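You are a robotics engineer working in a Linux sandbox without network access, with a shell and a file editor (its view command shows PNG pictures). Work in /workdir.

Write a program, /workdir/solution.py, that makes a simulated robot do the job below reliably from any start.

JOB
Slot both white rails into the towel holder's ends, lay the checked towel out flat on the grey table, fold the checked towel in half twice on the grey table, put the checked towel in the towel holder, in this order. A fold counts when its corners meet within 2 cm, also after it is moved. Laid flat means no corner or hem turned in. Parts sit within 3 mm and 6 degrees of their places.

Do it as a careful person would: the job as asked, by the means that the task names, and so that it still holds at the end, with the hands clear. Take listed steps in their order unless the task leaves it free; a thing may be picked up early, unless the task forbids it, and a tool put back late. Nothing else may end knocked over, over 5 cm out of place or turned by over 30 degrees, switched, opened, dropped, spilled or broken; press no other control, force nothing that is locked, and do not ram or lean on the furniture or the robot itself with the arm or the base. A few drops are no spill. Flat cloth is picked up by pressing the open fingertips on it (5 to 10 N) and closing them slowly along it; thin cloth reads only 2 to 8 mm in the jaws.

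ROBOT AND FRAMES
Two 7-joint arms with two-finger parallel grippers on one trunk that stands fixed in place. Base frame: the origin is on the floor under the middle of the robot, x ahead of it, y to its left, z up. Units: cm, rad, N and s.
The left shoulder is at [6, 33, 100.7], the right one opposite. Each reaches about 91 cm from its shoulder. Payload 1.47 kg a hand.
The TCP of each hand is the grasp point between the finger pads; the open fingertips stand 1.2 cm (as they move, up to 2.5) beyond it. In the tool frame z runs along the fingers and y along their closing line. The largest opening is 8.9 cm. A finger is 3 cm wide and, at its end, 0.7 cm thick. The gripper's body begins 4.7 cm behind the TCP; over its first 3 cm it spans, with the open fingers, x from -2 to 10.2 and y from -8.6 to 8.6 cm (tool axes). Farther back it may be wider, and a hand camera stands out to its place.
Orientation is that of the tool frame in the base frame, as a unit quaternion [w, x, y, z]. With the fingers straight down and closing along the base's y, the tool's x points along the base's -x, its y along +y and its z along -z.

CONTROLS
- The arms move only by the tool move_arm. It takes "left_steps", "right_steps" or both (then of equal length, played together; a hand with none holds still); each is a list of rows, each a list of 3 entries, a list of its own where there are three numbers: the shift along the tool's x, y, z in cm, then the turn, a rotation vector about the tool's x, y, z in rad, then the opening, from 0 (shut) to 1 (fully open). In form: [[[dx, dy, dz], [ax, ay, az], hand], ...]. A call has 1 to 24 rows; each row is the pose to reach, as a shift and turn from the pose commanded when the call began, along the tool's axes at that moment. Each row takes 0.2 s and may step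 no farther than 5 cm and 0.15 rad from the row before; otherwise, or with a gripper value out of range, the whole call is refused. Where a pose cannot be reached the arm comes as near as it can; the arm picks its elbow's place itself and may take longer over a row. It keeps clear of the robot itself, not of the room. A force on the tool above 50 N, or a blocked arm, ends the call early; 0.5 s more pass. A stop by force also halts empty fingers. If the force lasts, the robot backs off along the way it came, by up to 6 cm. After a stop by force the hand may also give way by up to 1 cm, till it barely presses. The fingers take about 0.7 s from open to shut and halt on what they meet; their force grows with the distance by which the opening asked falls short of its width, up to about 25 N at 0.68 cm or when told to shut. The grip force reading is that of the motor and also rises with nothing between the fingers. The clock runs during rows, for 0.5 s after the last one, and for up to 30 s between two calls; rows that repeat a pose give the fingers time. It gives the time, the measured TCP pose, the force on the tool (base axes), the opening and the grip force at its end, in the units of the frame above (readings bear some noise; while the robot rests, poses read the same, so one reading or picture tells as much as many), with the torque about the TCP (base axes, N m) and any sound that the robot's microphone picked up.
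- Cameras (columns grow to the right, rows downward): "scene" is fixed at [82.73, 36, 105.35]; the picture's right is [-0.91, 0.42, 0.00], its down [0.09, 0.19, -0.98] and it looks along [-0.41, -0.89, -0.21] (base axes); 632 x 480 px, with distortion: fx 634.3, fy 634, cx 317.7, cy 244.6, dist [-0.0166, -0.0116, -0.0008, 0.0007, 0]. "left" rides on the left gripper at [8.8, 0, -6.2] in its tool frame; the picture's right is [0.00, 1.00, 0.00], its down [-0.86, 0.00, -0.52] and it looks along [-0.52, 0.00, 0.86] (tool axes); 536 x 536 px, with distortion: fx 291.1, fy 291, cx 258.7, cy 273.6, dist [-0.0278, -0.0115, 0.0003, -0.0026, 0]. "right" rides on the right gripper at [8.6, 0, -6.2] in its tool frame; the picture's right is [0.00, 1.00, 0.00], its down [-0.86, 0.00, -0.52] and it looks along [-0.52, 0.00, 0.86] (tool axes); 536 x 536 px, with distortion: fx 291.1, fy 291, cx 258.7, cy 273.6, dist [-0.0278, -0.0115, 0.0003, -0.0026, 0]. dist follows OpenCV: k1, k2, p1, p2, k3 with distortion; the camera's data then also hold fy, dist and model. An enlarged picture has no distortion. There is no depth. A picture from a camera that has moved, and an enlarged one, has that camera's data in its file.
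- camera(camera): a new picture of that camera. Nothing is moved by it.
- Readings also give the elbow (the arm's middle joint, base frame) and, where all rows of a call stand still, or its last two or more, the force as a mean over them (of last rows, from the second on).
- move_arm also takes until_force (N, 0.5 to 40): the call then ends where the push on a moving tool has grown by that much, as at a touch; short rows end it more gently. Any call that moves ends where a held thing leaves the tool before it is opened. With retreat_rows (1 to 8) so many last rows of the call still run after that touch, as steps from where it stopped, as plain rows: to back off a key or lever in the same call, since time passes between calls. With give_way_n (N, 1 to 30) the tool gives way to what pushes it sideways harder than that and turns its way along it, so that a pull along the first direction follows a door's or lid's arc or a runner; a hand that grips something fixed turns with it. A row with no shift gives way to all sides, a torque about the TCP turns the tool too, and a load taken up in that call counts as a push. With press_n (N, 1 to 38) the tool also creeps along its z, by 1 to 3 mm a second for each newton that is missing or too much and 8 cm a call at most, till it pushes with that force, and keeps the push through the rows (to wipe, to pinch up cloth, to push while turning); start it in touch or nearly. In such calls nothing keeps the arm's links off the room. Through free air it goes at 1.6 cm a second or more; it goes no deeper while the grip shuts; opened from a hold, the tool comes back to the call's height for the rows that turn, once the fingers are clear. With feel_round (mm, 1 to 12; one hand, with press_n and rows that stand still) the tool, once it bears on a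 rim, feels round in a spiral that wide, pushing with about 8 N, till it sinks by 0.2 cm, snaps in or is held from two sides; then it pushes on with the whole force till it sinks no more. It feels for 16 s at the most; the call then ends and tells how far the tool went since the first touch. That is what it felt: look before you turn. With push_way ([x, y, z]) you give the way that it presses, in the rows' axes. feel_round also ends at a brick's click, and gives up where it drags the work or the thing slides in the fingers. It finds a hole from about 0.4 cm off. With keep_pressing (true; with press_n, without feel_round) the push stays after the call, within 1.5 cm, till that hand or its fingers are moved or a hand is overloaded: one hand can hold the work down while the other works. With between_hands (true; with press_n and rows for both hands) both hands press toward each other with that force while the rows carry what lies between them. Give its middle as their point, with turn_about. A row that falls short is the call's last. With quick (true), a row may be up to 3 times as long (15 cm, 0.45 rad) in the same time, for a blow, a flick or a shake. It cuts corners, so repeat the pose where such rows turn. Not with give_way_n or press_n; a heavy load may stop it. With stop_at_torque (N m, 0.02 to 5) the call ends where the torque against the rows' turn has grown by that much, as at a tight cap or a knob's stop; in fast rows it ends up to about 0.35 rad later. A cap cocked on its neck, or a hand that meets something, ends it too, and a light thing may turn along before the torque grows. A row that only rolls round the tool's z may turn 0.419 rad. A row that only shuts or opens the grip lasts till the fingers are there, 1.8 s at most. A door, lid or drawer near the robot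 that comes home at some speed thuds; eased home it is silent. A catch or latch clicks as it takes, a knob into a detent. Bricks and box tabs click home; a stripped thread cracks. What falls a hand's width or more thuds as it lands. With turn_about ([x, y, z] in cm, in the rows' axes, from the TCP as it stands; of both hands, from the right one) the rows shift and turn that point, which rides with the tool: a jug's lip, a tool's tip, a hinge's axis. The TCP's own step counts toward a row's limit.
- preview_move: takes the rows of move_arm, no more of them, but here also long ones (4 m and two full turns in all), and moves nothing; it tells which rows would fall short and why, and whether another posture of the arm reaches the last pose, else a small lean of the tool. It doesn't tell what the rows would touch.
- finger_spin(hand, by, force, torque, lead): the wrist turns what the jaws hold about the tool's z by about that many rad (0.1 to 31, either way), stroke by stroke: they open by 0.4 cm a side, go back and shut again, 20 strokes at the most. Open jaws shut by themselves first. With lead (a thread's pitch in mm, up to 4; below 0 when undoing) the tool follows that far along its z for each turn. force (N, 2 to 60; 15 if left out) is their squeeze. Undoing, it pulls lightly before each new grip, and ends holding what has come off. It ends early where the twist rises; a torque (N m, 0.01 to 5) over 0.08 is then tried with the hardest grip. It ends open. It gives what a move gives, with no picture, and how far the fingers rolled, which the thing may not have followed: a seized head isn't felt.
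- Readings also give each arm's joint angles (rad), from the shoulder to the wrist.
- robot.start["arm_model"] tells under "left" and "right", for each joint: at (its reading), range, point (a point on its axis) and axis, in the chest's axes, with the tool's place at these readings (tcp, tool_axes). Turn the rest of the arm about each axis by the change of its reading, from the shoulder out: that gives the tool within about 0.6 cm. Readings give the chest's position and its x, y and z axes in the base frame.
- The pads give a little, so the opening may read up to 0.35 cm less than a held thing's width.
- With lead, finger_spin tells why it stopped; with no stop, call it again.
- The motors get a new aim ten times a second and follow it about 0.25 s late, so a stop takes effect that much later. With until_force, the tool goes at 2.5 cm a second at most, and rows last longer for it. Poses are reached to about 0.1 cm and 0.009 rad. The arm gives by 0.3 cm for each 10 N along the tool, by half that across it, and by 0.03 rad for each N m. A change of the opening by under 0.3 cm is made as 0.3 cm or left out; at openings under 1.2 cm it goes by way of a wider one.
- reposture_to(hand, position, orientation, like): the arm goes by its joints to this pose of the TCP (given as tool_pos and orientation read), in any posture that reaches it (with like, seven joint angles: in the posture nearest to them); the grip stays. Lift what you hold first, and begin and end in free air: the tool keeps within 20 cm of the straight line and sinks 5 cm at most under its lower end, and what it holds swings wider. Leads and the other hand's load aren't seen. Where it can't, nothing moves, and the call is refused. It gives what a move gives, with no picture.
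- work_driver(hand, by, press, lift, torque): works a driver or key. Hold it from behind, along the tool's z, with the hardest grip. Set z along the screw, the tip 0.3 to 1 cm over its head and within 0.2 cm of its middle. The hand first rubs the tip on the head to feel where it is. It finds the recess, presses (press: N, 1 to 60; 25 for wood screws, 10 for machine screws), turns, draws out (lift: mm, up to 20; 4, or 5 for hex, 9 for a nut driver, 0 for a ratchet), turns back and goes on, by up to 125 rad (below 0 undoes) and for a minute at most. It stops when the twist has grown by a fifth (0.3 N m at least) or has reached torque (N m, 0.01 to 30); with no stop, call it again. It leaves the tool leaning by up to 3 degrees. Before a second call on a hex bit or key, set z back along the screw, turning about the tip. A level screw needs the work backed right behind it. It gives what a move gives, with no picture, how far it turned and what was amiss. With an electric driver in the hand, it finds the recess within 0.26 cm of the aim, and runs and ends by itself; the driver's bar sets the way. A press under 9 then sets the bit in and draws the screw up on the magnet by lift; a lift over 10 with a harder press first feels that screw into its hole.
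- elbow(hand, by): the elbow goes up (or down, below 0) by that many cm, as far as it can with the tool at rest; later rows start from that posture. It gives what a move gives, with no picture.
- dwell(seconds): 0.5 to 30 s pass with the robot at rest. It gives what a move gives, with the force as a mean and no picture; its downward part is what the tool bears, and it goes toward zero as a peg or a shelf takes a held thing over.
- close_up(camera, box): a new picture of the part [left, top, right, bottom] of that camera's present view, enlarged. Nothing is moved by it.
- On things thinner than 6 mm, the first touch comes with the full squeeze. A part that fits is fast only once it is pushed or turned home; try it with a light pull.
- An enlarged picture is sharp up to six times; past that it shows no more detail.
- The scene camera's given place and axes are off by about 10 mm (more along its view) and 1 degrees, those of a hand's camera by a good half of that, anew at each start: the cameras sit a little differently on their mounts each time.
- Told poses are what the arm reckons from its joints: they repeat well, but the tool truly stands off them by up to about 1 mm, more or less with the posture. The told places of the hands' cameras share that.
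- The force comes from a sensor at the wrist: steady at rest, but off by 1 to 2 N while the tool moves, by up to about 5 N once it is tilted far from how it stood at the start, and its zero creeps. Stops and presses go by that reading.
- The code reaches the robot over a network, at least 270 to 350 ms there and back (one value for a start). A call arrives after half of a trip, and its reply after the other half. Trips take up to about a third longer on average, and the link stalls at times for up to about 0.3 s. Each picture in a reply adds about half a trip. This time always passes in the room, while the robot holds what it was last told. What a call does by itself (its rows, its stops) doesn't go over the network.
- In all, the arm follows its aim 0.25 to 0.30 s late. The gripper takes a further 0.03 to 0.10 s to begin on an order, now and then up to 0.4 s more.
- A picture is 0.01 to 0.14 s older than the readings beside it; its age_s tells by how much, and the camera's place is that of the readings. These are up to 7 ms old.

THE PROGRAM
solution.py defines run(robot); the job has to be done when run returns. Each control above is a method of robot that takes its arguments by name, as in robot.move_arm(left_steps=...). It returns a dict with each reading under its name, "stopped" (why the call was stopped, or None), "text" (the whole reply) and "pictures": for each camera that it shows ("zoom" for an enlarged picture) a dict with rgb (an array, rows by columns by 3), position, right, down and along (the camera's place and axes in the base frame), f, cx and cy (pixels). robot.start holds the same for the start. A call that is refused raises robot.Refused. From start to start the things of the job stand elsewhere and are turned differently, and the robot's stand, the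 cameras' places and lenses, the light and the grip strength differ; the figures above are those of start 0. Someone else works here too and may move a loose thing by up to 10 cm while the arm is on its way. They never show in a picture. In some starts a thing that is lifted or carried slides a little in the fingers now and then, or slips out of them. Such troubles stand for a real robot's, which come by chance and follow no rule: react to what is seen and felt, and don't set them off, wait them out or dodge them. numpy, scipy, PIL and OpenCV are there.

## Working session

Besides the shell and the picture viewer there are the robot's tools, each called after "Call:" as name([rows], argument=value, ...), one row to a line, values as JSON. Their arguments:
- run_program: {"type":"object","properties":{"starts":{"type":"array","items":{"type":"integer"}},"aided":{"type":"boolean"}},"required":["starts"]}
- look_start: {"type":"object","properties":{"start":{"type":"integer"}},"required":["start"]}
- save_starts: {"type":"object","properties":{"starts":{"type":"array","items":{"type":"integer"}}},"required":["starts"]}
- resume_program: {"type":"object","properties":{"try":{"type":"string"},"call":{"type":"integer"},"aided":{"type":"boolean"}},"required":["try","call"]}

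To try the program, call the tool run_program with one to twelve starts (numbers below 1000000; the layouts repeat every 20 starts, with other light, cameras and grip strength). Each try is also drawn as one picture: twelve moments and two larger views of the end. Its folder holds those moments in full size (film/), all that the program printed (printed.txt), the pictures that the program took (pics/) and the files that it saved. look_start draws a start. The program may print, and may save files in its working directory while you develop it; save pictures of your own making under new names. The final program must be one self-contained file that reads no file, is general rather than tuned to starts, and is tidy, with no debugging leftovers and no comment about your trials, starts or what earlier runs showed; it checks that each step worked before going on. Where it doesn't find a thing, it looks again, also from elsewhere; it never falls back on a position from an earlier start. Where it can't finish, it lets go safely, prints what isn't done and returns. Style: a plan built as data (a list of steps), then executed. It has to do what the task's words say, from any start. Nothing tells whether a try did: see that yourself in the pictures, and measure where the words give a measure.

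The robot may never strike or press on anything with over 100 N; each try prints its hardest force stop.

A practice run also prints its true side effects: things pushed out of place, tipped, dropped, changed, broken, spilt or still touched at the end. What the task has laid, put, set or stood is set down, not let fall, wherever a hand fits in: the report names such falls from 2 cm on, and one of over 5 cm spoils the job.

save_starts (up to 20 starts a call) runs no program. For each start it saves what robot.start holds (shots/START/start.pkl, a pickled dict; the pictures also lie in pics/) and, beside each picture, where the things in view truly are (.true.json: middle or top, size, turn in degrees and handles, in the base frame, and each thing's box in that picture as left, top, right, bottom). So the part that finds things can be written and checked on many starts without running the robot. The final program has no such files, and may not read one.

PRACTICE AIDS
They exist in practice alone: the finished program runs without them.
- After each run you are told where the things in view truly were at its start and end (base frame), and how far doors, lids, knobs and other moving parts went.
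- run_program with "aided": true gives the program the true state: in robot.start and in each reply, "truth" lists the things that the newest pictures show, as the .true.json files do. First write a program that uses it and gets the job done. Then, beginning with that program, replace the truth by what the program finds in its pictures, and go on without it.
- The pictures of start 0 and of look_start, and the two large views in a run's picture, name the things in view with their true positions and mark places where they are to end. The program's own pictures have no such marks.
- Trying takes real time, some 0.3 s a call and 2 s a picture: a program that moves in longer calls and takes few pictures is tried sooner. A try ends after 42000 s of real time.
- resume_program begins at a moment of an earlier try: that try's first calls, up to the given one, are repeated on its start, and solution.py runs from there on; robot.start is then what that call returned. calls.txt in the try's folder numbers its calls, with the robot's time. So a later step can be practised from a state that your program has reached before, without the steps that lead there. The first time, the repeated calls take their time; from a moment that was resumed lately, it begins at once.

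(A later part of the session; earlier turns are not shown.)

View /workdir/tmp/all_scene1.png

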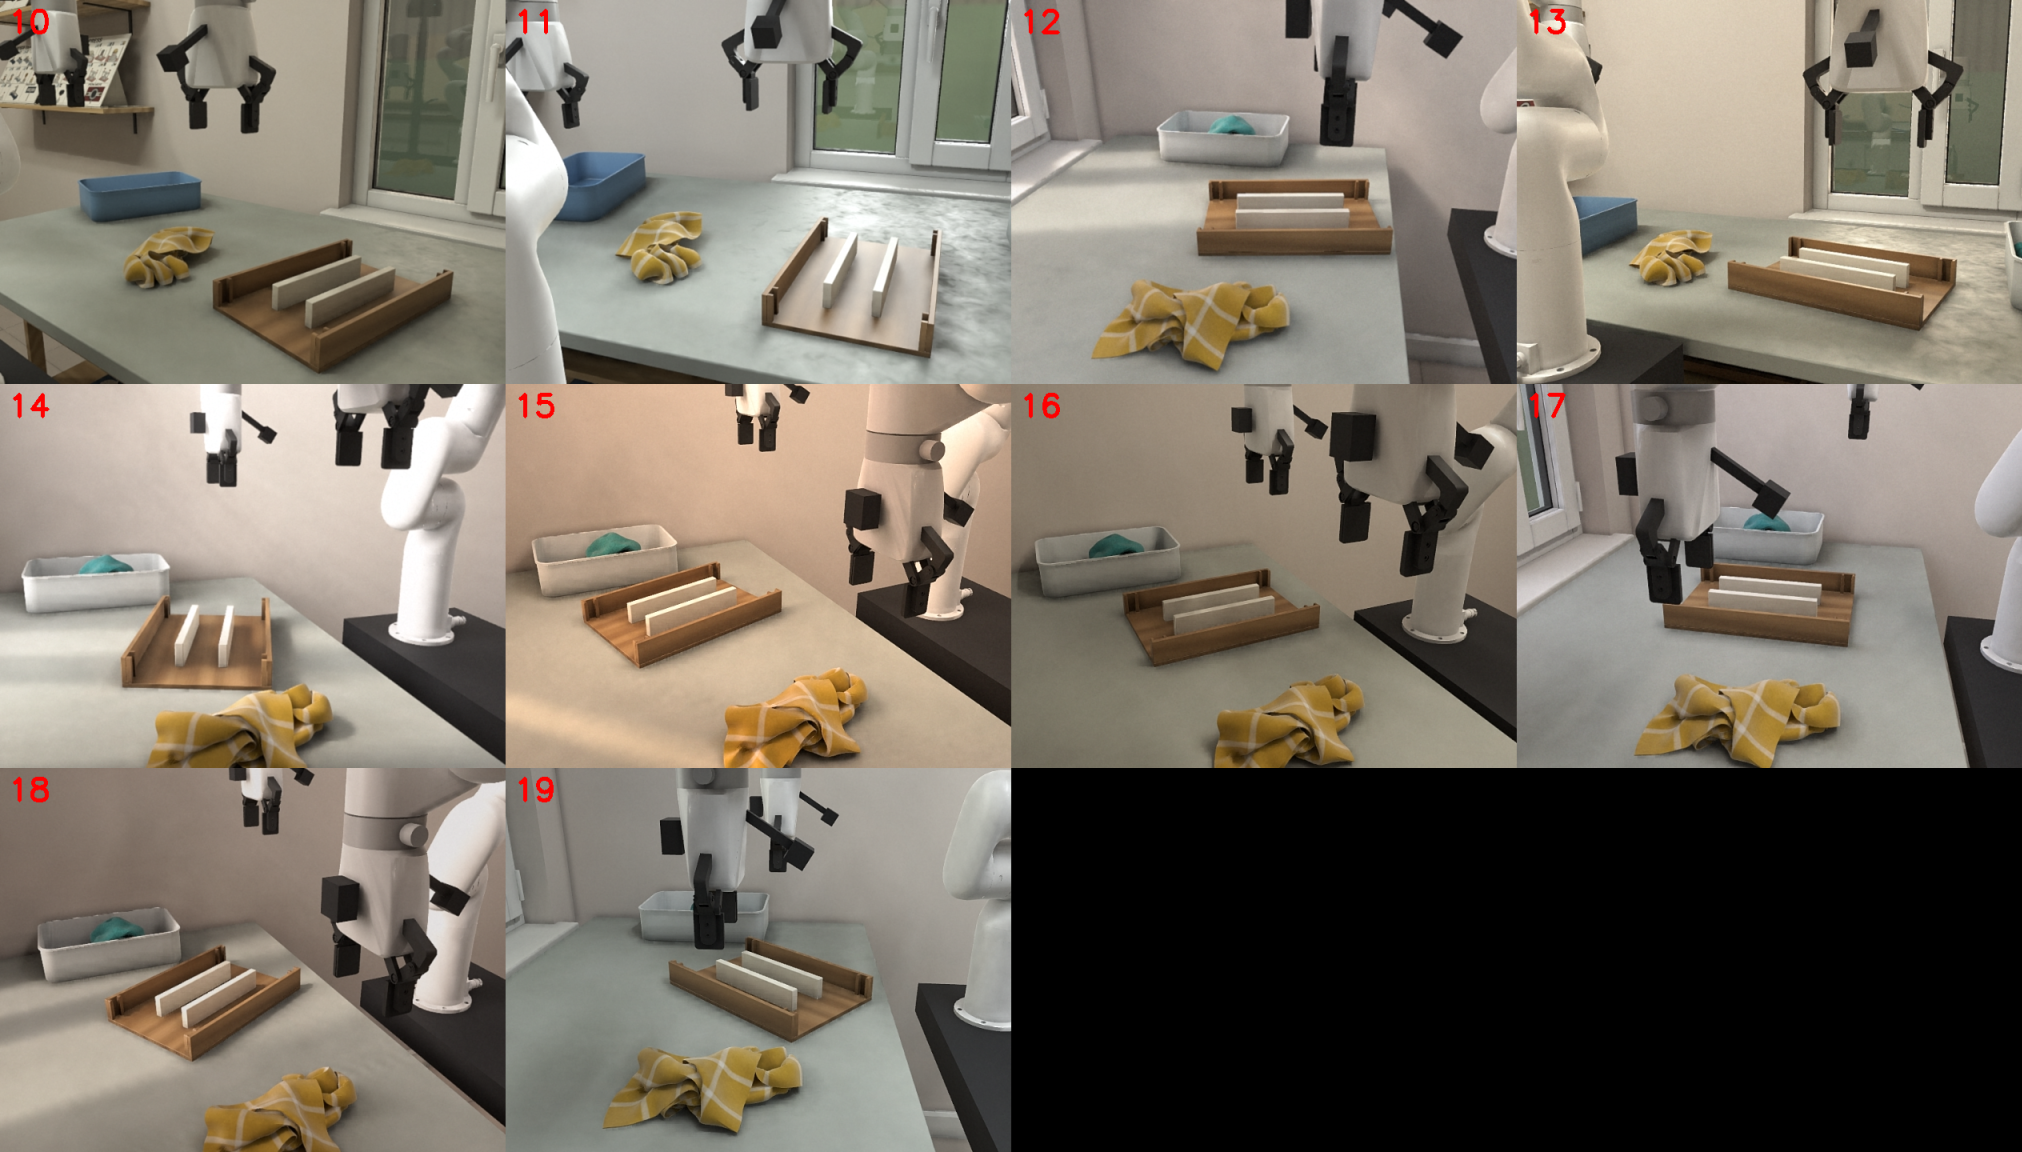

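View /workdir/runs/002_start1/pics/000_right.png

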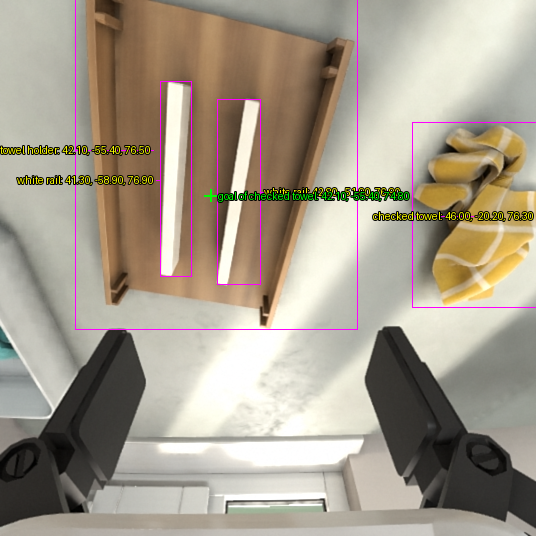

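```bash
mkdir -p /workdir/dev && cd /workdir && cat > dev/base.py <<'EOF'
import math, time, pickle
import numpy as np, cv2
from scipy.spatial.transform import Rotation as Rot

DOWN = np.diag([-1.0, 1.0, -1.0])
def rz(a): return Rot.from_euler('z', a).as_matrix()
def down(yaw=0.0, lean=(0, 0)):
    # lean: the fingers point that many rad toward (x, y)
    return Rot.from_rotvec([lean[1], -lean[0], 0]).as_matrix() @ rz(yaw) @ DOWN

class Bot:
    def __init__(s, robot):
        s.r = robot; s.last = robot.start; s.n = 0
        s.grip = {h: min(1.0, s.last[h + '_gripper_width'] / 8.89) if s.last[h + '_gripper_width'] > 1.6 else 0.0 for h in ('left', 'right')}
    def pose(s, h):
        q = s.last[h + '_orientation']
        return np.array(s.last[h + '_tool_pos'], float), Rot.from_quat([q[1], q[2], q[3], q[0]]).as_matrix()
    def call(s, name, **kw):
        t = time.time()
        out = getattr(s.r, name)(**kw)
        if 'left_tool_pos' in out or 'right_tool_pos' in out: s.last = {**s.last, **out}
        print(f"[{name} real {time.time()-t:.1f}s t={out.get('t')} stopped={out.get('stopped')} pics={list(out.get('pictures',{}))}]")
        return out
    def go(s, step=4.0, turn=0.12, hold=0, **tg):
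        kw = {k: tg.pop(k) for k in list(tg) if k not in ('left', 'right')}
        n = 1; P = {}
        for h, (p, R, g) in tg.items():
            p0, R0 = s.pose(h)
            p = p0 if p is None else np.array(p, float); R = R0 if R is None else R
            rv = Rot.from_matrix(R0.T @ R).as_rotvec()
            P[h] = (p0, R0, p, rv, s.grip[h] if g is None else g)
            n = max(n, math.ceil(np.linalg.norm(p - p0) / step), math.ceil(np.linalg.norm(rv) / turn))
        us = [(i + 1) / n for i in range(n)] + [1.0] * hold
        for k in range(0, len(us), 24):
            rows = {}
            for h, (p0, R0, p, rv, g) in P.items():
                pc, Rc = s.pose(h)
                rows[h + '_steps'] = [[(Rc.T @ (p0 + u * (p - p0) - pc)).tolist(), Rot.from_matrix(Rc.T @ R0 @ Rot.from_rotvec(u * rv).as_matrix()).as_rotvec().tolist(), g] for u in us[k:k + 24]]
                s.grip[h] = g
            out = s.call('move_arm', **rows, **kw)
            if out['stopped']: break
        for h in P: print('   ', h, s.last[h + '_tool_pos'], 'want', np.round(P[h][2], 2), 'F', s.last[h + '_wrist_force'], 'w', s.last[h + '_gripper_width'])
        return out
def thing(out, name):
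    return [t for t in out['truth'] if t['name'] == name]
EOF
cat > dev/e1.py <<'EOF'
import os
def run(robot):
    print(os.getcwd(), os.listdir('.'))
    b = Bot(robot)
    print(robot.start.keys())
    tr = robot.start['truth']; print(tr)
    H = [t for t in tr if t['name'] == 'towel holder' and 'centre' in t][0]
    c = np.array(H['centre'])
    o = b.go(right=([c[0], c[1], 100], down(0), 1.0))
    print(o['text']); print(o.keys())
    o = b.go(right=([c[0]+14, c[1], 88], down(0), 1.0))
    o = b.call('camera', camera='right'); print(o['text']); print(o.keys())
    o = b.go(right=([c[0]+16, c[1]+8, 84], down(0), 1.0))
    o = b.call('close_up', camera='right', box=[168, 100, 368, 300]); print(o['text']); print({k: v for k, v in o['pictures']['zoom'].items() if k != 'rgb'}, o['pictures']['zoom']['rgb'].shape)
    o = b.go(right=([c[0]-14, c[1], 90], down(0), 1.0))
    o = b.call('close_up', camera='scene', box=[140, 250, 420, 400])
    o = b.call('dwell', seconds=2)
    print(o['text'])
EOF
cat dev/base.py dev/e1.py > solution.py
```

```text
(no output)
```

Call:
run_program(starts=[0], aided=true)

```text
start 0: the program ran to its end; ended at 16 s after 8 calls; force stops 0; side effects: none; picture: runs/003_start0/film.png
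truly, at the start (base frame, cm): towel holder middle [51.0, -52.3, 76.5], turned -93.0 degrees; white rail middle [51.2, -48.7, 76.9], turned -3.0 degrees; white rail middle [50.8, -55.9, 76.9], turned -3.0 degrees; checked towel middle [56.0, -15.2, 76.3], its own corners [[46.2, -16.8, 74.1], [52.9, -24.6, 74.9], [69.2, -6.7, 74.1], [50.2, -18.6, 78.7]], 18% lying open; grey table top [68.5, -28.0, 74.0], turned 90.0 degrees; laundry tub middle [60.1, 22.3, 78.2], turned -87.0 degrees
truly, at the end (base frame, cm): towel holder middle [51.0, -52.3, 76.5], turned -93.0 degrees; white rail middle [51.2, -48.7, 76.9], turned -3.0 degrees; white rail middle [50.8, -55.9, 76.9], turned -3.0 degrees; checked towel middle [56.0, -15.2, 76.3], its own corners [[46.2, -16.8, 74.1], [52.9, -24.6, 74.9], [69.2, -6.7, 74.1], [50.2, -18.6, 78.7]], 18% lying open; grey table top [68.5, -28.0, 74.0], turned 90.0 degrees; towel holder top [51.0, -52.3, 74.8], turned -93.0 degrees; laundry tub middle [60.1, 22.3, 78.2], turned -87.0 degrees
finger_force: 0.1
right_joint angles: [-0.85, 0.054, 0.457, 1.887, -0.028, 1.21, 2.758]
right_elbow: [11.9, -36.18, 129.7]
right joints allow a turn about the tool's z of: [0.175, -5.76]
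chest position: [0.02, 0.0, 100.7]
chest axes: [[1.0, 0.0001, 0.0], [-0.0001, 1.0, 0.0], [0.0, 0.0, 1.0]]
dict_keys(['stopped', 'text', 't', 'left_tool_pos', 'left_orientation', 'left_wrist_force', 'left_torque', 'left_gripper_width', 'left_finger_force', 'left_joint angles', 'left_elbow', 'right_tool_pos', 'right_orientation', 'right_wrist_force', 'right_torque', 'right_gripper_width', 'right_finger_force', 'right_joint angles', 'right_elbow', "right joints allow a turn about the tool's z of", 'chest position', 'chest axes', 'truth', 'pictures'])
[move_arm real 1.5s t=5.5 stopped=None pics=[]]
    right [64.99, -52.48, 88.19] want [ 65.  -52.3  88. ] F [0.3, -0.1, -0.2] w 8.89
[camera real 0.9s t=None stopped=None pics=['right']]
taken
dict_keys(['stopped', 'text', 'taken', 'truth', 'pictures'])
[move_arm real 1.3s t=8.3 stopped=None pics=[]]
    right [67.06, -44.4, 83.85] want [ 67.  -44.3  84. ] F [0.3, -0.3, 0.2] w 8.89
[close_up real 0.7s t=None stopped=None pics=['zoom']]
2.63 times; it has an f, cx and cy of its own
{'position': array([ 58.35, -44.47,  90.13]), 'right': array([ 9.0e-04,  1.0e+00, -1.8e-03]), 'down': array([8.549e-01, 1.000e-04, 5.187e-01]), 'along': array([ 0.5187, -0.002 , -0.8549]), 'f': 765.7, 'cx': 241.3, 'cy': 465.9, 'age_s': 0.043} (536, 536, 3)
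[move_arm real 1.9s t=12.1 stopped=None pics=[]]
    right [37.15, -52.18, 89.94] want [ 37.  -52.3  90. ] F [0.3, -0.1, 0.1] w 8.89
[close_up real 0.9s t=None stopped=None pics=['zoom']]
[dwell real 1.6s t=15.4 stopped=None pics=[]]
t: 15.4
left_tool_pos: [45.77, -6.71, 102.38]
left_orientation: [0.0, 0.0, 1.0, 0.0]
left_wrist_force: [0.1, -0.2, -0.3]
left_mean force: [0.12, -0.16, -0.29]
left_torque: [0.02, 0.01, -0.01]
left_gripper_width: 8.89
left_finger_force: 0.1
left_joint angles: [0.588, 0.3, 0.237, 1.504, -0.072, 1.346, -2.311]
left_elbow: [16.61, 24.51, 127.2]
right_tool_pos: [37.15, -52.19, 89.95]
right_orientation: [0.001, 0.0, 1.0, 0.0]
right_wrist_force: [0.2, -0.1, 0.0]
right_mean force: [0.2, -0.11, 0.06]
right_torque: [0.03, 0.04, 0.0]
right_gripper_width: 8.89
right_finger_force: 0.1
right_joint angles: [-0.641, -0.26, 0.086, 2.519, 0.03, 0.881, 2.566]
right_elbow: [4.28, -31.2, 130.4]
chest position: [0.02, 0.0, 100.7]
chest axes: [[1.0, 0.0, 0.0], [0.0, 1.0, 0.0], [0.0, 0.0, 1.0]]
```

```bash
cd /workdir; ls -R runs/003_start0 | head -50; head -c 1500 runs/003_start0/printed.txt; cat runs/003_start0/calls.txt | cut -c1-200; cd runs/003_start0/pics; python3 -c "
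import cv2,glob,numpy as np
f=sorted(glob.glob('*.png')); print(f)
"
```

```text
runs/003_start0:
calls.txt
film
film.png
pics
printed.txt
solution.py

runs/003_start0/film:
00_0s.png
01_0s.png
02_5s.png
03_5s.png
04_5s.png
05_5s.png
06_12s.png
07_12s.png
08_12s.png
09_12s.png
10_16s.png
11_16s.png

runs/003_start0/pics:
000_left.json
000_left.png
000_right.json
000_right.png
000_scene.json
000_scene.png
004_right.json
004_right.png
006_zoom.json
006_zoom.png
009_zoom.json
009_zoom.png
/workdir/runs/003_start0 ['.link', 'solution.py', 'printed.txt', 'pics']
dict_keys(['stopped', 'text', 't', 'left_tool_pos', 'left_orientation', 'left_wrist_force', 'left_torque', 'left_gripper_width', 'left_finger_force', 'left_joint angles', 'left_elbow', 'right_tool_pos', 'right_orientation', 'right_wrist_force', 'right_torque', 'right_gripper_width', 'right_finger_force', 'right_joint angles', 'right_elbow', 'chest position', 'chest axes', 'truth', 'pictures', 'arm_model'])
[{'name': 'towel holder', 'centre': [51.0, -52.3, 76.5], 'size': [23.0, 34.0, 5.0], 'yaw': -93.0, 'tilt': 0, 'foot_top_z': [74.0, 79.0]}, {'name': 'white rail', 'centre': [51.2, -48.7, 76.9], 'size': [21.2, 1.4, 4.2], 'yaw': -3.0, 'tilt': 0, 'foot_top_z': [74.8, 79.0]}, {'name': 'white rail', 'centre': [50.8, -55.9, 76.9], 'size': [21.2, 1.4, 4.2], 'yaw': -3.0, 'tilt': 0, 'foot_top_z': [74.8, 79.0]}, {'name': 'checked towel', 'centre': [56.0, -15.2, 76.3], 'corners': [[52.2, -7.1, 74.5], [45.1, -21.4, 74.3], [66.9, -18.4, 78.8], [69.2, -6.7, 74.1]], 'top_z': 80.1, 'own_corners': [[46.2, -16.8, 74.1], [52.9, -24.6, 74.9], [69.2, -6.7, 74.1], [50.2, -18.6, 78.7]], 'lies_open': 0.18}, {'name': 'grey table', 'top': [68.5, -28.0, 74.0], 'size': [139.0, 78.0], 'yaw': 90.0}, {'name': 'laundry tub', 'centre': [60.1, 22.3,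 78.2], 'size': [20.0, 32.0, 8.5], 'yaw': -87.0, 'tilt': 0, 'foot_top_z': [74.0, 82.5]}]
[move_arm real 1.6s t=2.8 stopped=None pics=[]]
    right [50.99, -52.22, 100.03] want [ 51.  -52.3 1001 2.8 s move_arm
2 5.5 s move_arm
3 5.8 s camera
4 8.3 s move_arm
5 8.6 s close_up
6 12.1 s move_arm
7 12.4 s close_up
8 15.4 s dwell
['000_left.png', '000_right.png', '000_scene.png', '004_right.png', '006_zoom.png', '009_zoom.png']
```

```bash
cd /workdir; cat > dev/mont.py <<'EOF'
import sys, cv2, numpy as np, os
def mont(files, out, cols=3, h=536, label=True):
    ims=[]
    for f in files:
        im = cv2.imread(f) if isinstance(f,str) else f
        s=h/im.shape[0]; im=cv2.resize(im,None,fx=s,fy=s,interpolation=cv2.INTER_AREA if s<1 else cv2.INTER_CUBIC)
        if label and isinstance(f,str): cv2.putText(im,os.path.basename(f)[:-4],(4,16),0,0.5,(0,0,255),1,cv2.LINE_AA)
        ims.append(im)
    W=max(i.shape[1] for i in ims)
    ims=[cv2.copyMakeBorder(i[:h],0,h-min(h,i.shape[0]),0,W-i.shape[1],0) for i in ims]
    cols=min(cols,len(ims))
    while len(ims)%cols: ims.append(ims[0]*0)
    cv2.imwrite(out,np.vstack([np.hstack(ims[r:r+cols]) for r in range(0,len(ims),cols)]))
if __name__=='__main__':
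    mont(sys.argv[4:], sys.argv[1], int(sys.argv[2]), int(sys.argv[3]))
EOF
python3 dev/mont.py tmp/m.png 3 536 runs/003_start0/pics/00{4_right,6_zoom,9_zoom}.png
```

```text
(no output)
```

View /workdir/tmp/m.png

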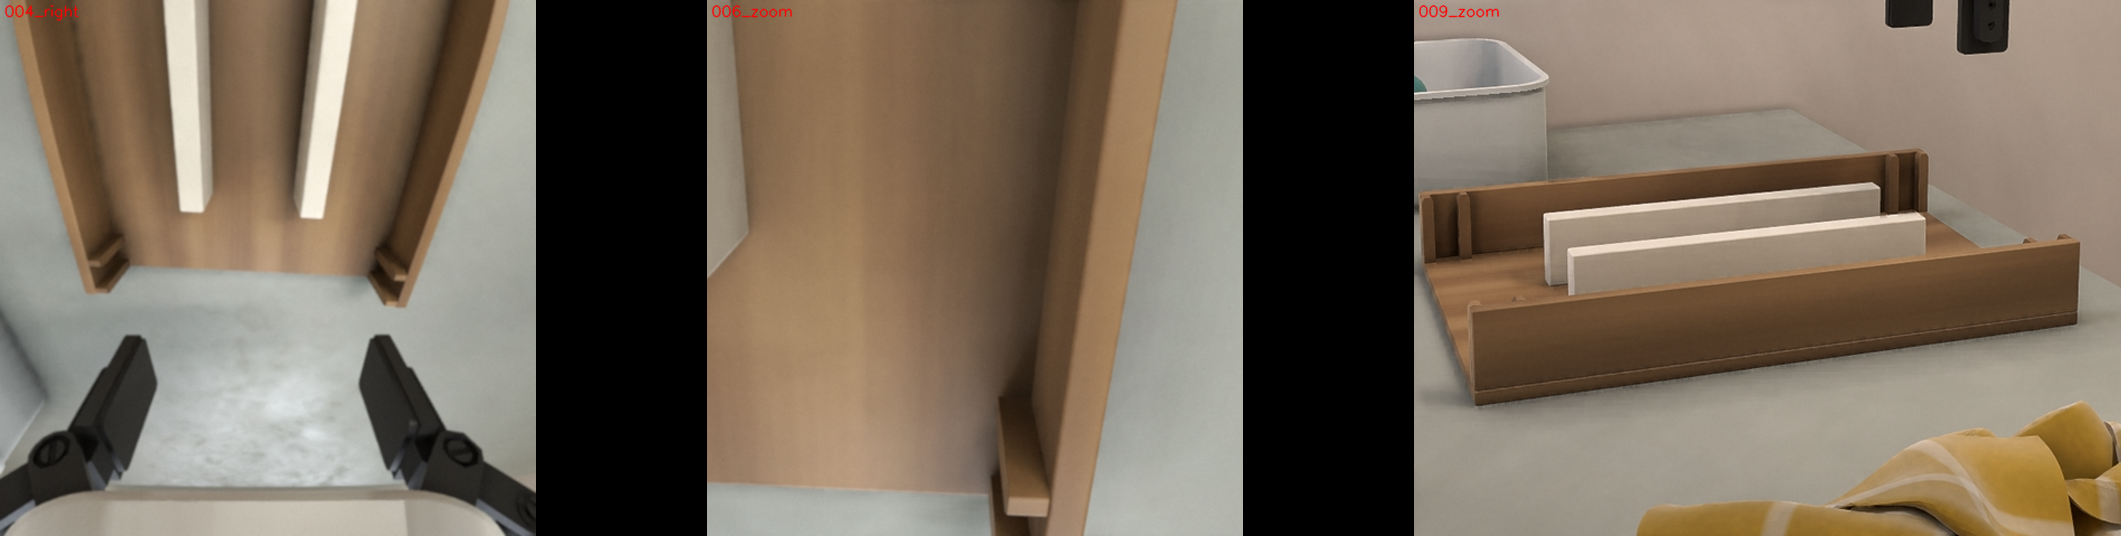

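```bash
cd /workdir && cat >> dev/base.py <<'EOF'
def project(pic, P):
    d = np.atleast_2d(P) - pic['position']
    z = d @ pic['along']; x = d @ pic['right'] / z; y = d @ pic['down'] / z
    if 'dist' in pic:
        k1, k2, p1, p2, k3 = pic['dist']; r2 = x * x + y * y; q = 1 + k1 * r2 + k2 * r2 ** 2 + k3 * r2 ** 3
        x, y = x * q + 2 * p1 * x * y + p2 * (r2 + 2 * x * x), y * q + p1 * (r2 + 2 * y * y) + 2 * p2 * x * y
    return np.stack([pic['f'] * x + pic['cx'], pic.get('fy', pic['f']) * y + pic['cy']], -1)
def zoom_at(b, cam, pic, P, half=45):
    u, v = project(pic, P)[0]; H, W = pic['rgb'].shape[:2]
    u = np.clip(u, half, W - half); v = np.clip(v, half, H - half)
    return b.call('close_up', camera=cam, box=[int(u - half), int(v - half), int(u + half), int(v + half)])
def towel(b, cam='scene'):
    o = b.call('camera', camera=cam)
    t = thing(o, 'checked towel'); print('    TOWEL', t and {k: t[0][k] for k in ('own_corners', 'lies_open', 'top_z')})
    return t and t[0]
EOF
cat > dev/e2.py <<'EOF'
def run(robot):
    b = Bot(robot)
    tr = robot.start['truth']
    H = [t for t in tr if t['name'] == 'towel holder' and 'centre' in t][0]
    c = np.array(H['centre']); Rh = rz(math.radians(H['yaw']))
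    W = lambda x, y, z: np.array([c[0], c[1], 74]) + Rh @ [x, y, z]
    # straight above a slot
    p = W(-10.3, 15.5, 5)
    b.go(right=([p[0] + 8.6, p[1], 100], down(0), 1.0))
    b.go(right=([p[0] + 8.6, p[1], 90], down(0), 1.0))
    pic = b.call('camera', camera='right')['pictures']['right']
    zoom_at(b, 'right', pic, p); zoom_at(b, 'right', pic, W(10.3, 15.5, 3))
    zoom_at(b, 'scene', robot.start['pictures']['scene'], W(10.3, 15.5, 3), 20)
    b.go(right=([30, -55, 105], down(0), 1.0))
    T = thing(robot.start, 'checked towel')[0]
    k = np.array(T['own_corners'][2]) + [-1.8, -1.8, 0]
    b.go(left=([k[0], k[1], 88], down(0), 0.5))
    b.call('camera', camera='left')
    b.go(left=([k[0], k[1], 78], down(0), 0.5))
    o = b.go(left=([k[0], k[1], 74], down(0), 0.5), until_force=5, step=1); print(o['text'][:300])
    rows = [[[0, 0, 0], [0, 0, 0], float(g)] for g in [0.5, 0.5, 0.5] + list(np.linspace(0.5, 0, 8))]
    o = b.call('move_arm', left_steps=rows, press_n=7); b.grip['left'] = 0; print(o['text'][:400])
    b.call('camera', camera='left')
    b.go(left=([k[0] - 5, k[1], 95], down(0), 0), step=2)
    towel(b); towel(b, 'left')
    b.go(left=([50, -10, 120], down(0), 0), step=3)
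    towel(b)
    b.go(left=([50, -10, 136], down(0), 0), step=3)
    b.call('dwell', seconds=2)
    towel(b); towel(b, 'left')
EOF
cat dev/base.py dev/e2.py > solution.py
```

```text
(no output)
```

Call:
run_program(starts=[0], aided=true)

```text
start 0: the program ran to its end; ended at 37 s after 22 calls; force stops 0; side effects: none; picture: runs/004_start0/film.png
truly, at the start (base frame, cm): towel holder middle [51.0, -52.3, 76.5], turned -93.0 degrees; white rail middle [51.2, -48.7, 76.9], turned -3.0 degrees; white rail middle [50.8, -55.9, 76.9], turned -3.0 degrees; checked towel middle [56.0, -15.2, 76.3], its own corners [[46.2, -16.8, 74.1], [52.9, -24.6, 74.9], [69.2, -6.7, 74.1], [50.2, -18.6, 78.7]], 18% lying open; grey table top [68.5, -28.0, 74.0], turned 90.0 degrees; laundry tub middle [60.1, 22.3, 78.2], turned -87.0 degrees
truly, at the end (base frame, cm): towel holder middle [51.0, -52.3, 76.5], turned -93.0 degrees; white rail middle [51.2, -48.7, 76.9], turned -3.0 degrees; white rail middle [50.8, -55.9, 76.9], turned -3.0 degrees; checked towel middle [56.0, -15.2, 76.3], its own corners [[46.2, -16.8, 74.1], [52.9, -24.6, 74.9], [69.2, -6.7, 74.1], [50.2, -18.6, 78.7]], 18% lying open; grey table top [68.5, -28.0, 74.0], turned 90.0 degrees; towel holder top [51.0, -52.3, 74.8], turned -93.0 degrees; laundry tub middle [60.1, 22.3, 78.2], turned -87.0 degrees
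=None pics=['left']]
[move_arm real 1.5s t=17.8 stopped=None pics=[]]
    left [64.76, -8.14, 86.22] want [67.4 -8.5 78. ] F [0.0, -0.4, 0.1] w 4.45
[move_arm real 2.0s t=20.8 stopped=None pics=[]]
    left [65.61, -8.18, 81.46] want [67.4 -8.5 74. ] F [-0.2, 0.2, -0.2] w 4.45
t: 20.8
left_tool_pos: [65.61, -8.18, 81.46]
left_orientation: [0.004, 0.0, 1.0, -0.002]
left_wrist_force: [-0.2, 0.2, -0.2]
left_torque: [-0.02, -0.02, -0.01]
left_gripper_width: 4.45
left_finger_force: 0.1
left_joint angles: [0.599, 1.337, 0.033, 0.353, -0.033, 1.445, -2.531]
left_elbow: [30.39, 1
[move_arm real 3.0s t=25.3 stopped=None pics=[]]
t: 25.3
left_tool_pos: [65.69, -8.2, 77.74]
left_orientation: [0.003, 0.0, 1.0, -0.002]
left_wrist_force: [-0.2, 0.0, 0.2]
left_mean force: [0.04, 0.0, -0.02]
left_torque: [0.0, -0.03, 0.0]
left_gripper_width: 0.0
left_finger_force: 20.2
left_joint angles: [0.6, 1.424, 0.035, 0.295, -0.037, 1.415, -2.531]
left_elbow: [30.51, 16.1, 99.82]
right_tool_pos: [30.11, -55.11, 105.12]
right_orientation: [
[camera real 1.1s t=None stopped=None pics=['left']]
[move_arm real 2.1s t=28.8 stopped=None pics=[]]
    left [62.16, -8.32, 94.93] want [62.4 -8.5 95. ] F [0.3, 0.3, 0.0] w 0.0
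[camera real 0.8s t=None stopped=None pics=['scene']]
    TOWEL {'own_corners': [[46.2, -16.8, 74.1], [52.9, -24.6, 74.9], [69.2, -6.7, 74.1], [50.2, -18.6, 78.7]], 'lies_open': 0.18, 'top_z': 80.1}
[camera real 0.9s t=None stopped=None pics=['left']]
    TOWEL {'own_corners': [[46.2, -16.8, 74.1], [52.9, -24.6, 74.9], [69.2, -6.7, 74.1], [50.2, -18.6, 78.7]], 'lies_open': 0.18, 'top_z': 80.1}
[move_arm real 1.1s t=31.2 stopped=None pics=[]]
    left [60.16, -8.61, 99.02] want [ 50. -10. 120.] F [0.2, 0.0, -0.1] w 0.0
[camera real 0.8s t=None stopped=None pics=['scene']]
    TOWEL {'own_corners': [[46.2, -16.8, 74.1], [52.9, -24.6, 74.9], [69.2, -6.7, 74.1], [50.2, -18.6, 78.7]], 'lies_open': 0.18, 'top_z': 80.1}
[move_arm real 0.9s t=32.8 stopped=None pics=[]]
    left [59.78, -8.51, 99.9] want [ 50. -10. 136.] F [-0.3, 0.0, 0.4] w 0.0
[dwell real 1.7s t=35.6 stopped=None pics=[]]
[camera real 0.8s t=None stopped=None pics=['scene']]
    TOWEL {'own_corners': [[46.2, -16.8, 74.1], [52.9, -24.6, 74.9], [69.2, -6.7, 74.1], [50.2, -18.6, 78.7]], 'lies_open': 0.18, 'top_z': 80.1}
[camera real 0.8s t=None stopped=None pics=['left']]
    TOWEL {'own_corners': [[46.2, -16.8, 74.1], [52.9, -24.6, 74.9], [69.2, -6.7, 74.1], [50.2, -18.6, 78.7]], 'lies_open': 0.18, 'top_z': 80.1}
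```

```bash
cd /workdir; ls runs/004_start0/pics/*.png | xargs -n1 basename | tr '\n' ' '; python3 dev/mont.py tmp/m.png 4 480 $(ls runs/004_start0/pics/*.png | sed -n 4,7p); grep -n -i -E "short|reach" runs/004_start0/printed.txt | head
```

```text
000_left.png 000_right.png 000_scene.png 004_right.png 005_zoom.png 006_zoom.png 007_zoom.png 011_left.png 017_left.png 019_scene.png 020_left.png 022_scene.png 025_scene.png 026_left.png 
```

View /workdir/tmp/m.png

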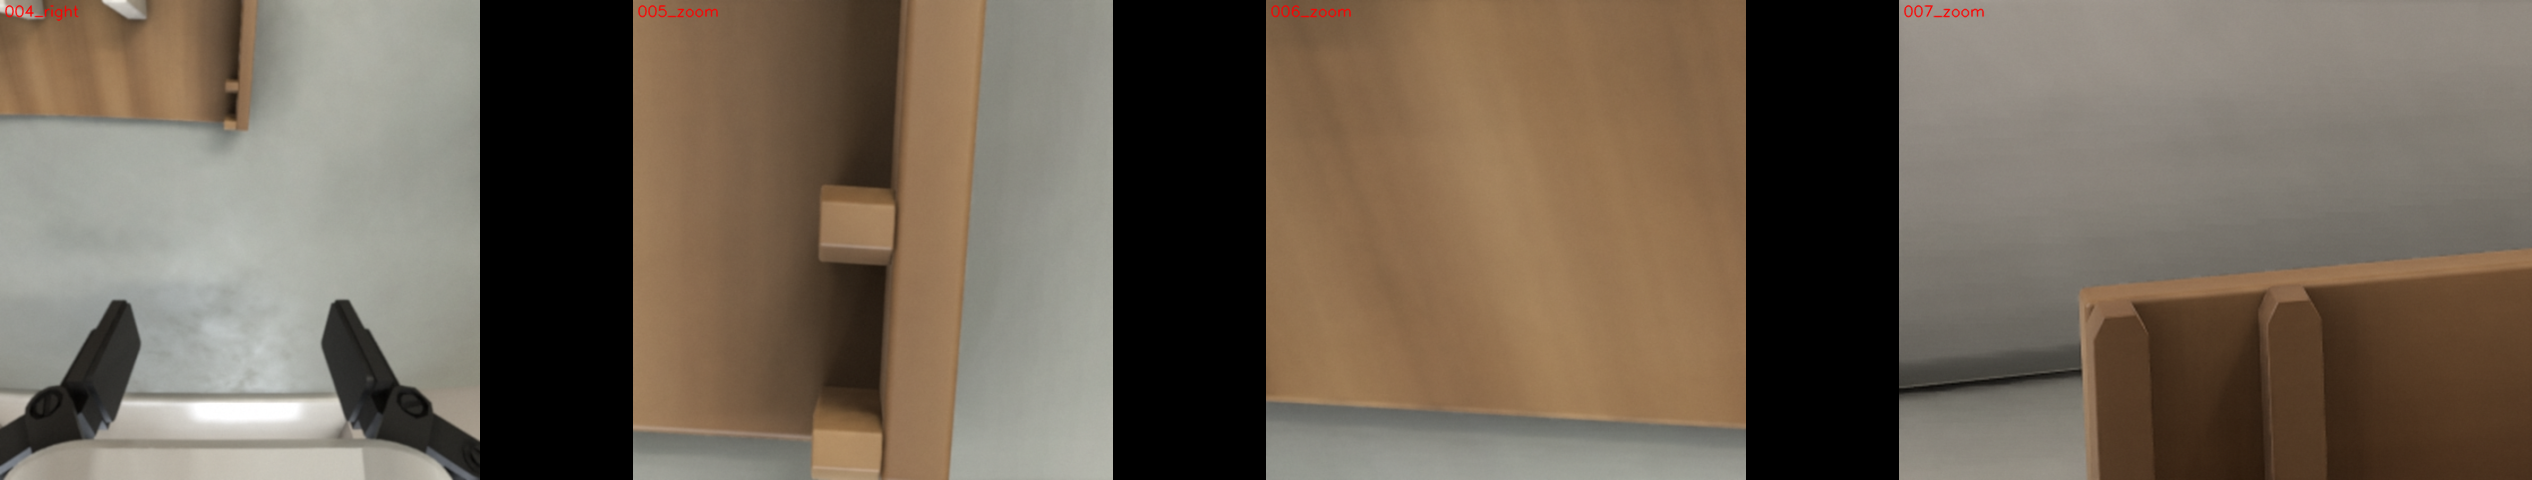

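```bash
cd /workdir; cat > dev/tools.py <<'EOF'
import json, cv2, numpy as np, math
def load(path):
    path=path.replace('.png','')
    d=json.load(open(path+'.json')); d={k:(np.array(v,float) if isinstance(v,list) else v) for k,v in d.items()}
    d['rgb']=cv2.imread(path+'.png')[...,::-1].copy(); return d
def ray(pic,uv):
    uv=np.atleast_2d(np.array(uv,float))
    K=np.array([[pic['f'],0,pic['cx']],[0,pic.get('fy',pic['f']),pic['cy']],[0,0,1]])
    n=cv2.undistortPoints(uv.reshape(-1,1,2),K,np.array(pic.get('dist',np.zeros(5)),float)).reshape(-1,2)
    return n[:,:1]*pic['right']+n[:,1:]*pic['down']+pic['along']
def plane(pic,uv,z):
    r=ray(pic,uv); return pic['position']+r*((z-pic['position'][2])/r[:,2])[:,None]
EOF
python3 -c "
import sys; sys.path.insert(0,'dev')
from tools import *
from base import *
p=load('runs/004_start0/pics/005_zoom')
Rh=rz(math.radians(-93)); c=np.array([51,-52.3,74])
xs=np.arange(-12.5,-9,0.005); ys=np.arange(13.2,17.6,0.005)
X,Y=np.meshgrid(xs,ys); P=c+np.stack([X,Y,X*0+5],-1).reshape(-1,3)@Rh.T
uv=project(p,P).reshape(X.shape+(2,)).astype(np.float32)
im=cv2.remap(p['rgb'],uv[...,0],uv[...,1],cv2.INTER_CUBIC)[...,::-1].copy()
for x in np.arange(-12.5,-9,0.1): 
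    u=int(round((x-xs[0])/0.005)); cv2.line(im,(u,0),(u,8),(255,255,255)); 
    if abs(x*2-round(x*2))<0.01: cv2.putText(im,'%.1f'%x,(u,25),0,0.5,(0,0,255))
for y in np.arange(13.2,17.6,0.1): 
    u=int(round((y-ys[0])/0.005)); cv2.line(im,(0,u),(8,u),(255,255,255)); 
    if abs(y*2-round(y*2))<0.01: cv2.putText(im,'%.1f'%y,(10,u),0,0.5,(0,0,255))
cv2.imwrite('tmp/m.png',im)
"
```

```text
(no output)
```

View /workdir/tmp/m.png

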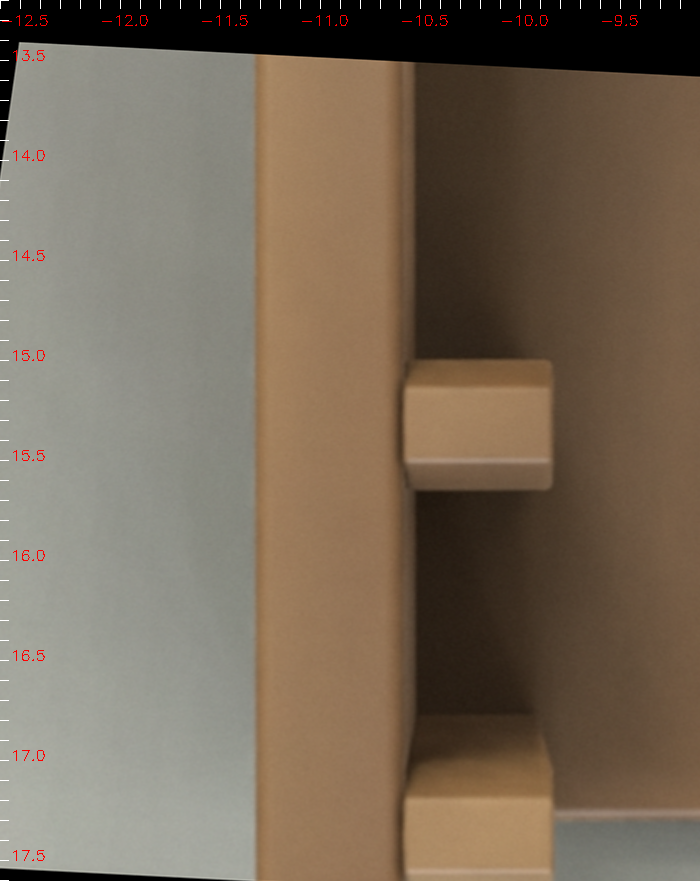

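```bash
cd /workdir
cat > dev/e2.py <<'EOF'
def pinch(b, h, k, R, g=0.5, f=7):
    b.go(**{h: ([k[0], k[1], 88], R, g)})
    b.call('camera', camera=h)
    b.go(**{h: ([k[0], k[1], 77], R, g)})
    rows = [[[0, 0, 0], [0, 0, 0], float(x)] for x in [g] * 8 + list(np.linspace(g, 0, 8))]
    o = b.call('move_arm', **{h + '_steps': rows}, press_n=f); b.grip[h] = 0
    print('   pinch', o[h + '_tool_pos'], o[h + '_wrist_force'], o[h + '_gripper_width'], o[h + '_finger_force'], o['text'].split('t: ')[0])
def run(robot):
    b = Bot(robot)
    b.go(right=([30, -55, 105], down(0), 1.0))
    T = thing(robot.start, 'checked towel')[0]
    k = np.array(T['own_corners'][2]) + [-1.8, -1.8, 0]
    pinch(b, 'left', k, down(0))
    b.call('camera', camera='left')
    b.go(left=([k[0] - 5, k[1], 95], down(0), 0), step=2)
    towel(b); towel(b, 'left')
    b.go(left=([46, -3, 115], down(0, (0.3, -0.3)), 0), step=3)
    towel(b)
    b.go(left=([46, -3, 138], down(0, (0.8, -0.8)), 0), step=3)
    b.call('dwell', seconds=2)
    towel(b); towel(b, 'left')
    R = Rot.from_rotvec([1.0, 0, 0]).as_matrix() @ down(math.pi / 2)
    b.go(right=([42, -45, 105], R, 1.0))
    towel(b, 'right')
EOF
cat dev/base.py dev/e2.py > solution.py
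```

```text
(no output)
```

Call:
run_program(starts=[4], aided=true)

```text
start 4: the program ran to its end; ended at 34 s after 17 calls; force stops 0; side effects: glass towel is still touched; picture: runs/005_start4/film.png
truly, at the start (base frame, cm): towel holder middle [43.1, -46.6, 76.5], turned 74.0 degrees; white rail middle [42.1, -50.1, 76.9], turned 164.0 degrees; white rail middle [44.1, -43.1, 76.9], turned 164.0 degrees; checked towel middle [46.0, -5.1, 76.3], its own corners [[36.2, -6.8, 74.1], [42.9, -14.6, 74.9], [59.2, 3.3, 74.1], [40.2, -8.6, 78.7]], 18% lying open; grey table top [58.5, -18.0, 74.0], turned 90.0 degrees; towel holder top [43.1, -46.6, 74.8], turned 74.0 degrees; teal t-shirt middle [60.6, -76.8, 77.6], its own corners (two of the hem, then the upper outer ends) [[62.0, -85.0, 74.6], [60.2, -78.1, 74.5], [71.0, -72.1, 74.5], [53.2, -82.5, 74.5]], the middle of its top edge [63.1, -69.0, 75.0], 19% lying open
truly, at the end (base frame, cm): towel holder middle [43.1, -46.6, 76.5], turned 74.0 degrees; white rail middle [42.1, -50.1, 76.9], turned 164.0 degrees; white rail middle [44.1, -43.1, 76.9], turned 164.0 degrees; checked towel middle [46.8, -5.5, 109.9], its own corners [[49.2, -6.8, 82.7], [49.5, 0.1, 94.6], [49.3, -4.0, 138.2], [54.5, -5.5, 109.1]], 9% lying open; grey table top [58.5, -18.0, 74.0], turned 90.0 degrees
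[move_arm real 1.0s t=1.7 stopped=None pics=[]]
    right [29.92, -55.04, 104.93] want [ 30. -55. 105.] F [0.2, 0.0, 0.0] w 8.88
[move_arm real 1.2s t=3.8 stopped=None pics=[]]
    left [57.45, 1.49, 87.94] want [57.4  1.5 88. ] F [-0.1, 0.0, -0.3] w 4.44
[camera real 0.8s t=None stopped=None pics=['left']]
[move_arm real 1.5s t=5.7 stopped=None pics=[]]
    left [57.38, 1.41, 77.02] want [57.4  1.5 77. ] F [0.0, -0.4, 0.2] w 4.44
[move_arm real 24.8s t=16.0 stopped=None pics=[]]
   pinch [57.54, 1.23, 76.61] [-0.8, -0.5, 7.4] 0.24 27.8 
[camera real 1.8s t=None stopped=None pics=['left']]
[move_arm real 9.3s t=19.4 stopped=None pics=[]]
    left [52.33, 1.71, 94.47] want [52.4  1.5 95. ] F [-0.2, 0.0, -0.5] w 0.24
[camera real 1.7s t=None stopped=None pics=['scene']]
    TOWEL {'own_corners': [[36.2, -6.8, 74.1], [42.9, -14.6, 75.0], [54.5, 1.8, 91.9], [41.0, -8.5, 78.2]], 'lies_open': 0.14, 'top_z': 93.5}
[camera real 2.3s t=None stopped=None pics=['left']]
    TOWEL {'own_corners': [[36.2, -6.8, 74.1], [42.9, -14.6, 75.0], [54.5, 1.8, 91.9], [41.0, -8.5, 78.1]], 'lies_open': 0.14, 'top_z': 93.5}
[move_arm real 9.2s t=22.8 stopped=None pics=[]]
    left [46.05, -3.14, 114.99] want [ 46.  -3. 115.] F [-0.8, -0.4, -0.7] w 0.24
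[camera real 1.8s t=None stopped=None pics=['scene']]
    TOWEL {'own_corners': [[38.4, -6.6, 74.1], [46.2, -8.7, 74.1], [48.9, -3.7, 113.3], [52.2, -10.3, 84.2]], 'lies_open': 0.09, 'top_z': 114.9}
[move_arm real 8.1s t=25.8 stopped=None pics=[]]
    left [46.06, -3.0, 138.11] want [ 46.  -3. 138.] F [-1.5, -0.4, -1.5] w 0.24
[dwell real 8.0s t=28.6 stopped=None pics=[]]
[camera real 2.1s t=None stopped=None pics=['scene']]
    TOWEL {'own_corners': [[49.3, -6.6, 82.7], [49.3, 0.0, 94.6], [49.3, -4.0, 138.2], [54.5, -5.0, 109.1]], 'lies_open': 0.09, 'top_z': 139.2}
[camera real 2.2s t=None stopped=None pics=['left']]
    TOWEL {'own_corners': [[49.2, -6.7, 82.7], [49.6, 0.0, 94.6], [49.3, -4.0, 138.2], [54.5, -5.6, 109.1]], 'lies_open': 0.08, 'top_z': 139.2}
[move_arm real 13.0s t=33.6 stopped=None pics=[]]
    right [42.0, -44.99, 105.04] want [ 42. -45. 105.] F [-0.8, 0.7, 0.7] w 8.88
[camera real 2.0s t=None stopped=None pics=['right']]
    TOWEL {'own_corners': [[49.2, -6.7, 82.7], [49.5, 0.0, 94.6], [49.3, -4.0, 138.2], [54.5, -5.5, 109.1]], 'lies_open': 0.09, 'top_z': 139.2}
```

```bash
cd /workdir; python3 dev/mont.py tmp/m.png 4 400 $(ls runs/005_start4/pics/*.png | sed -n '4,20p' | grep -v 017_left)
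```

```text
(no output)
```

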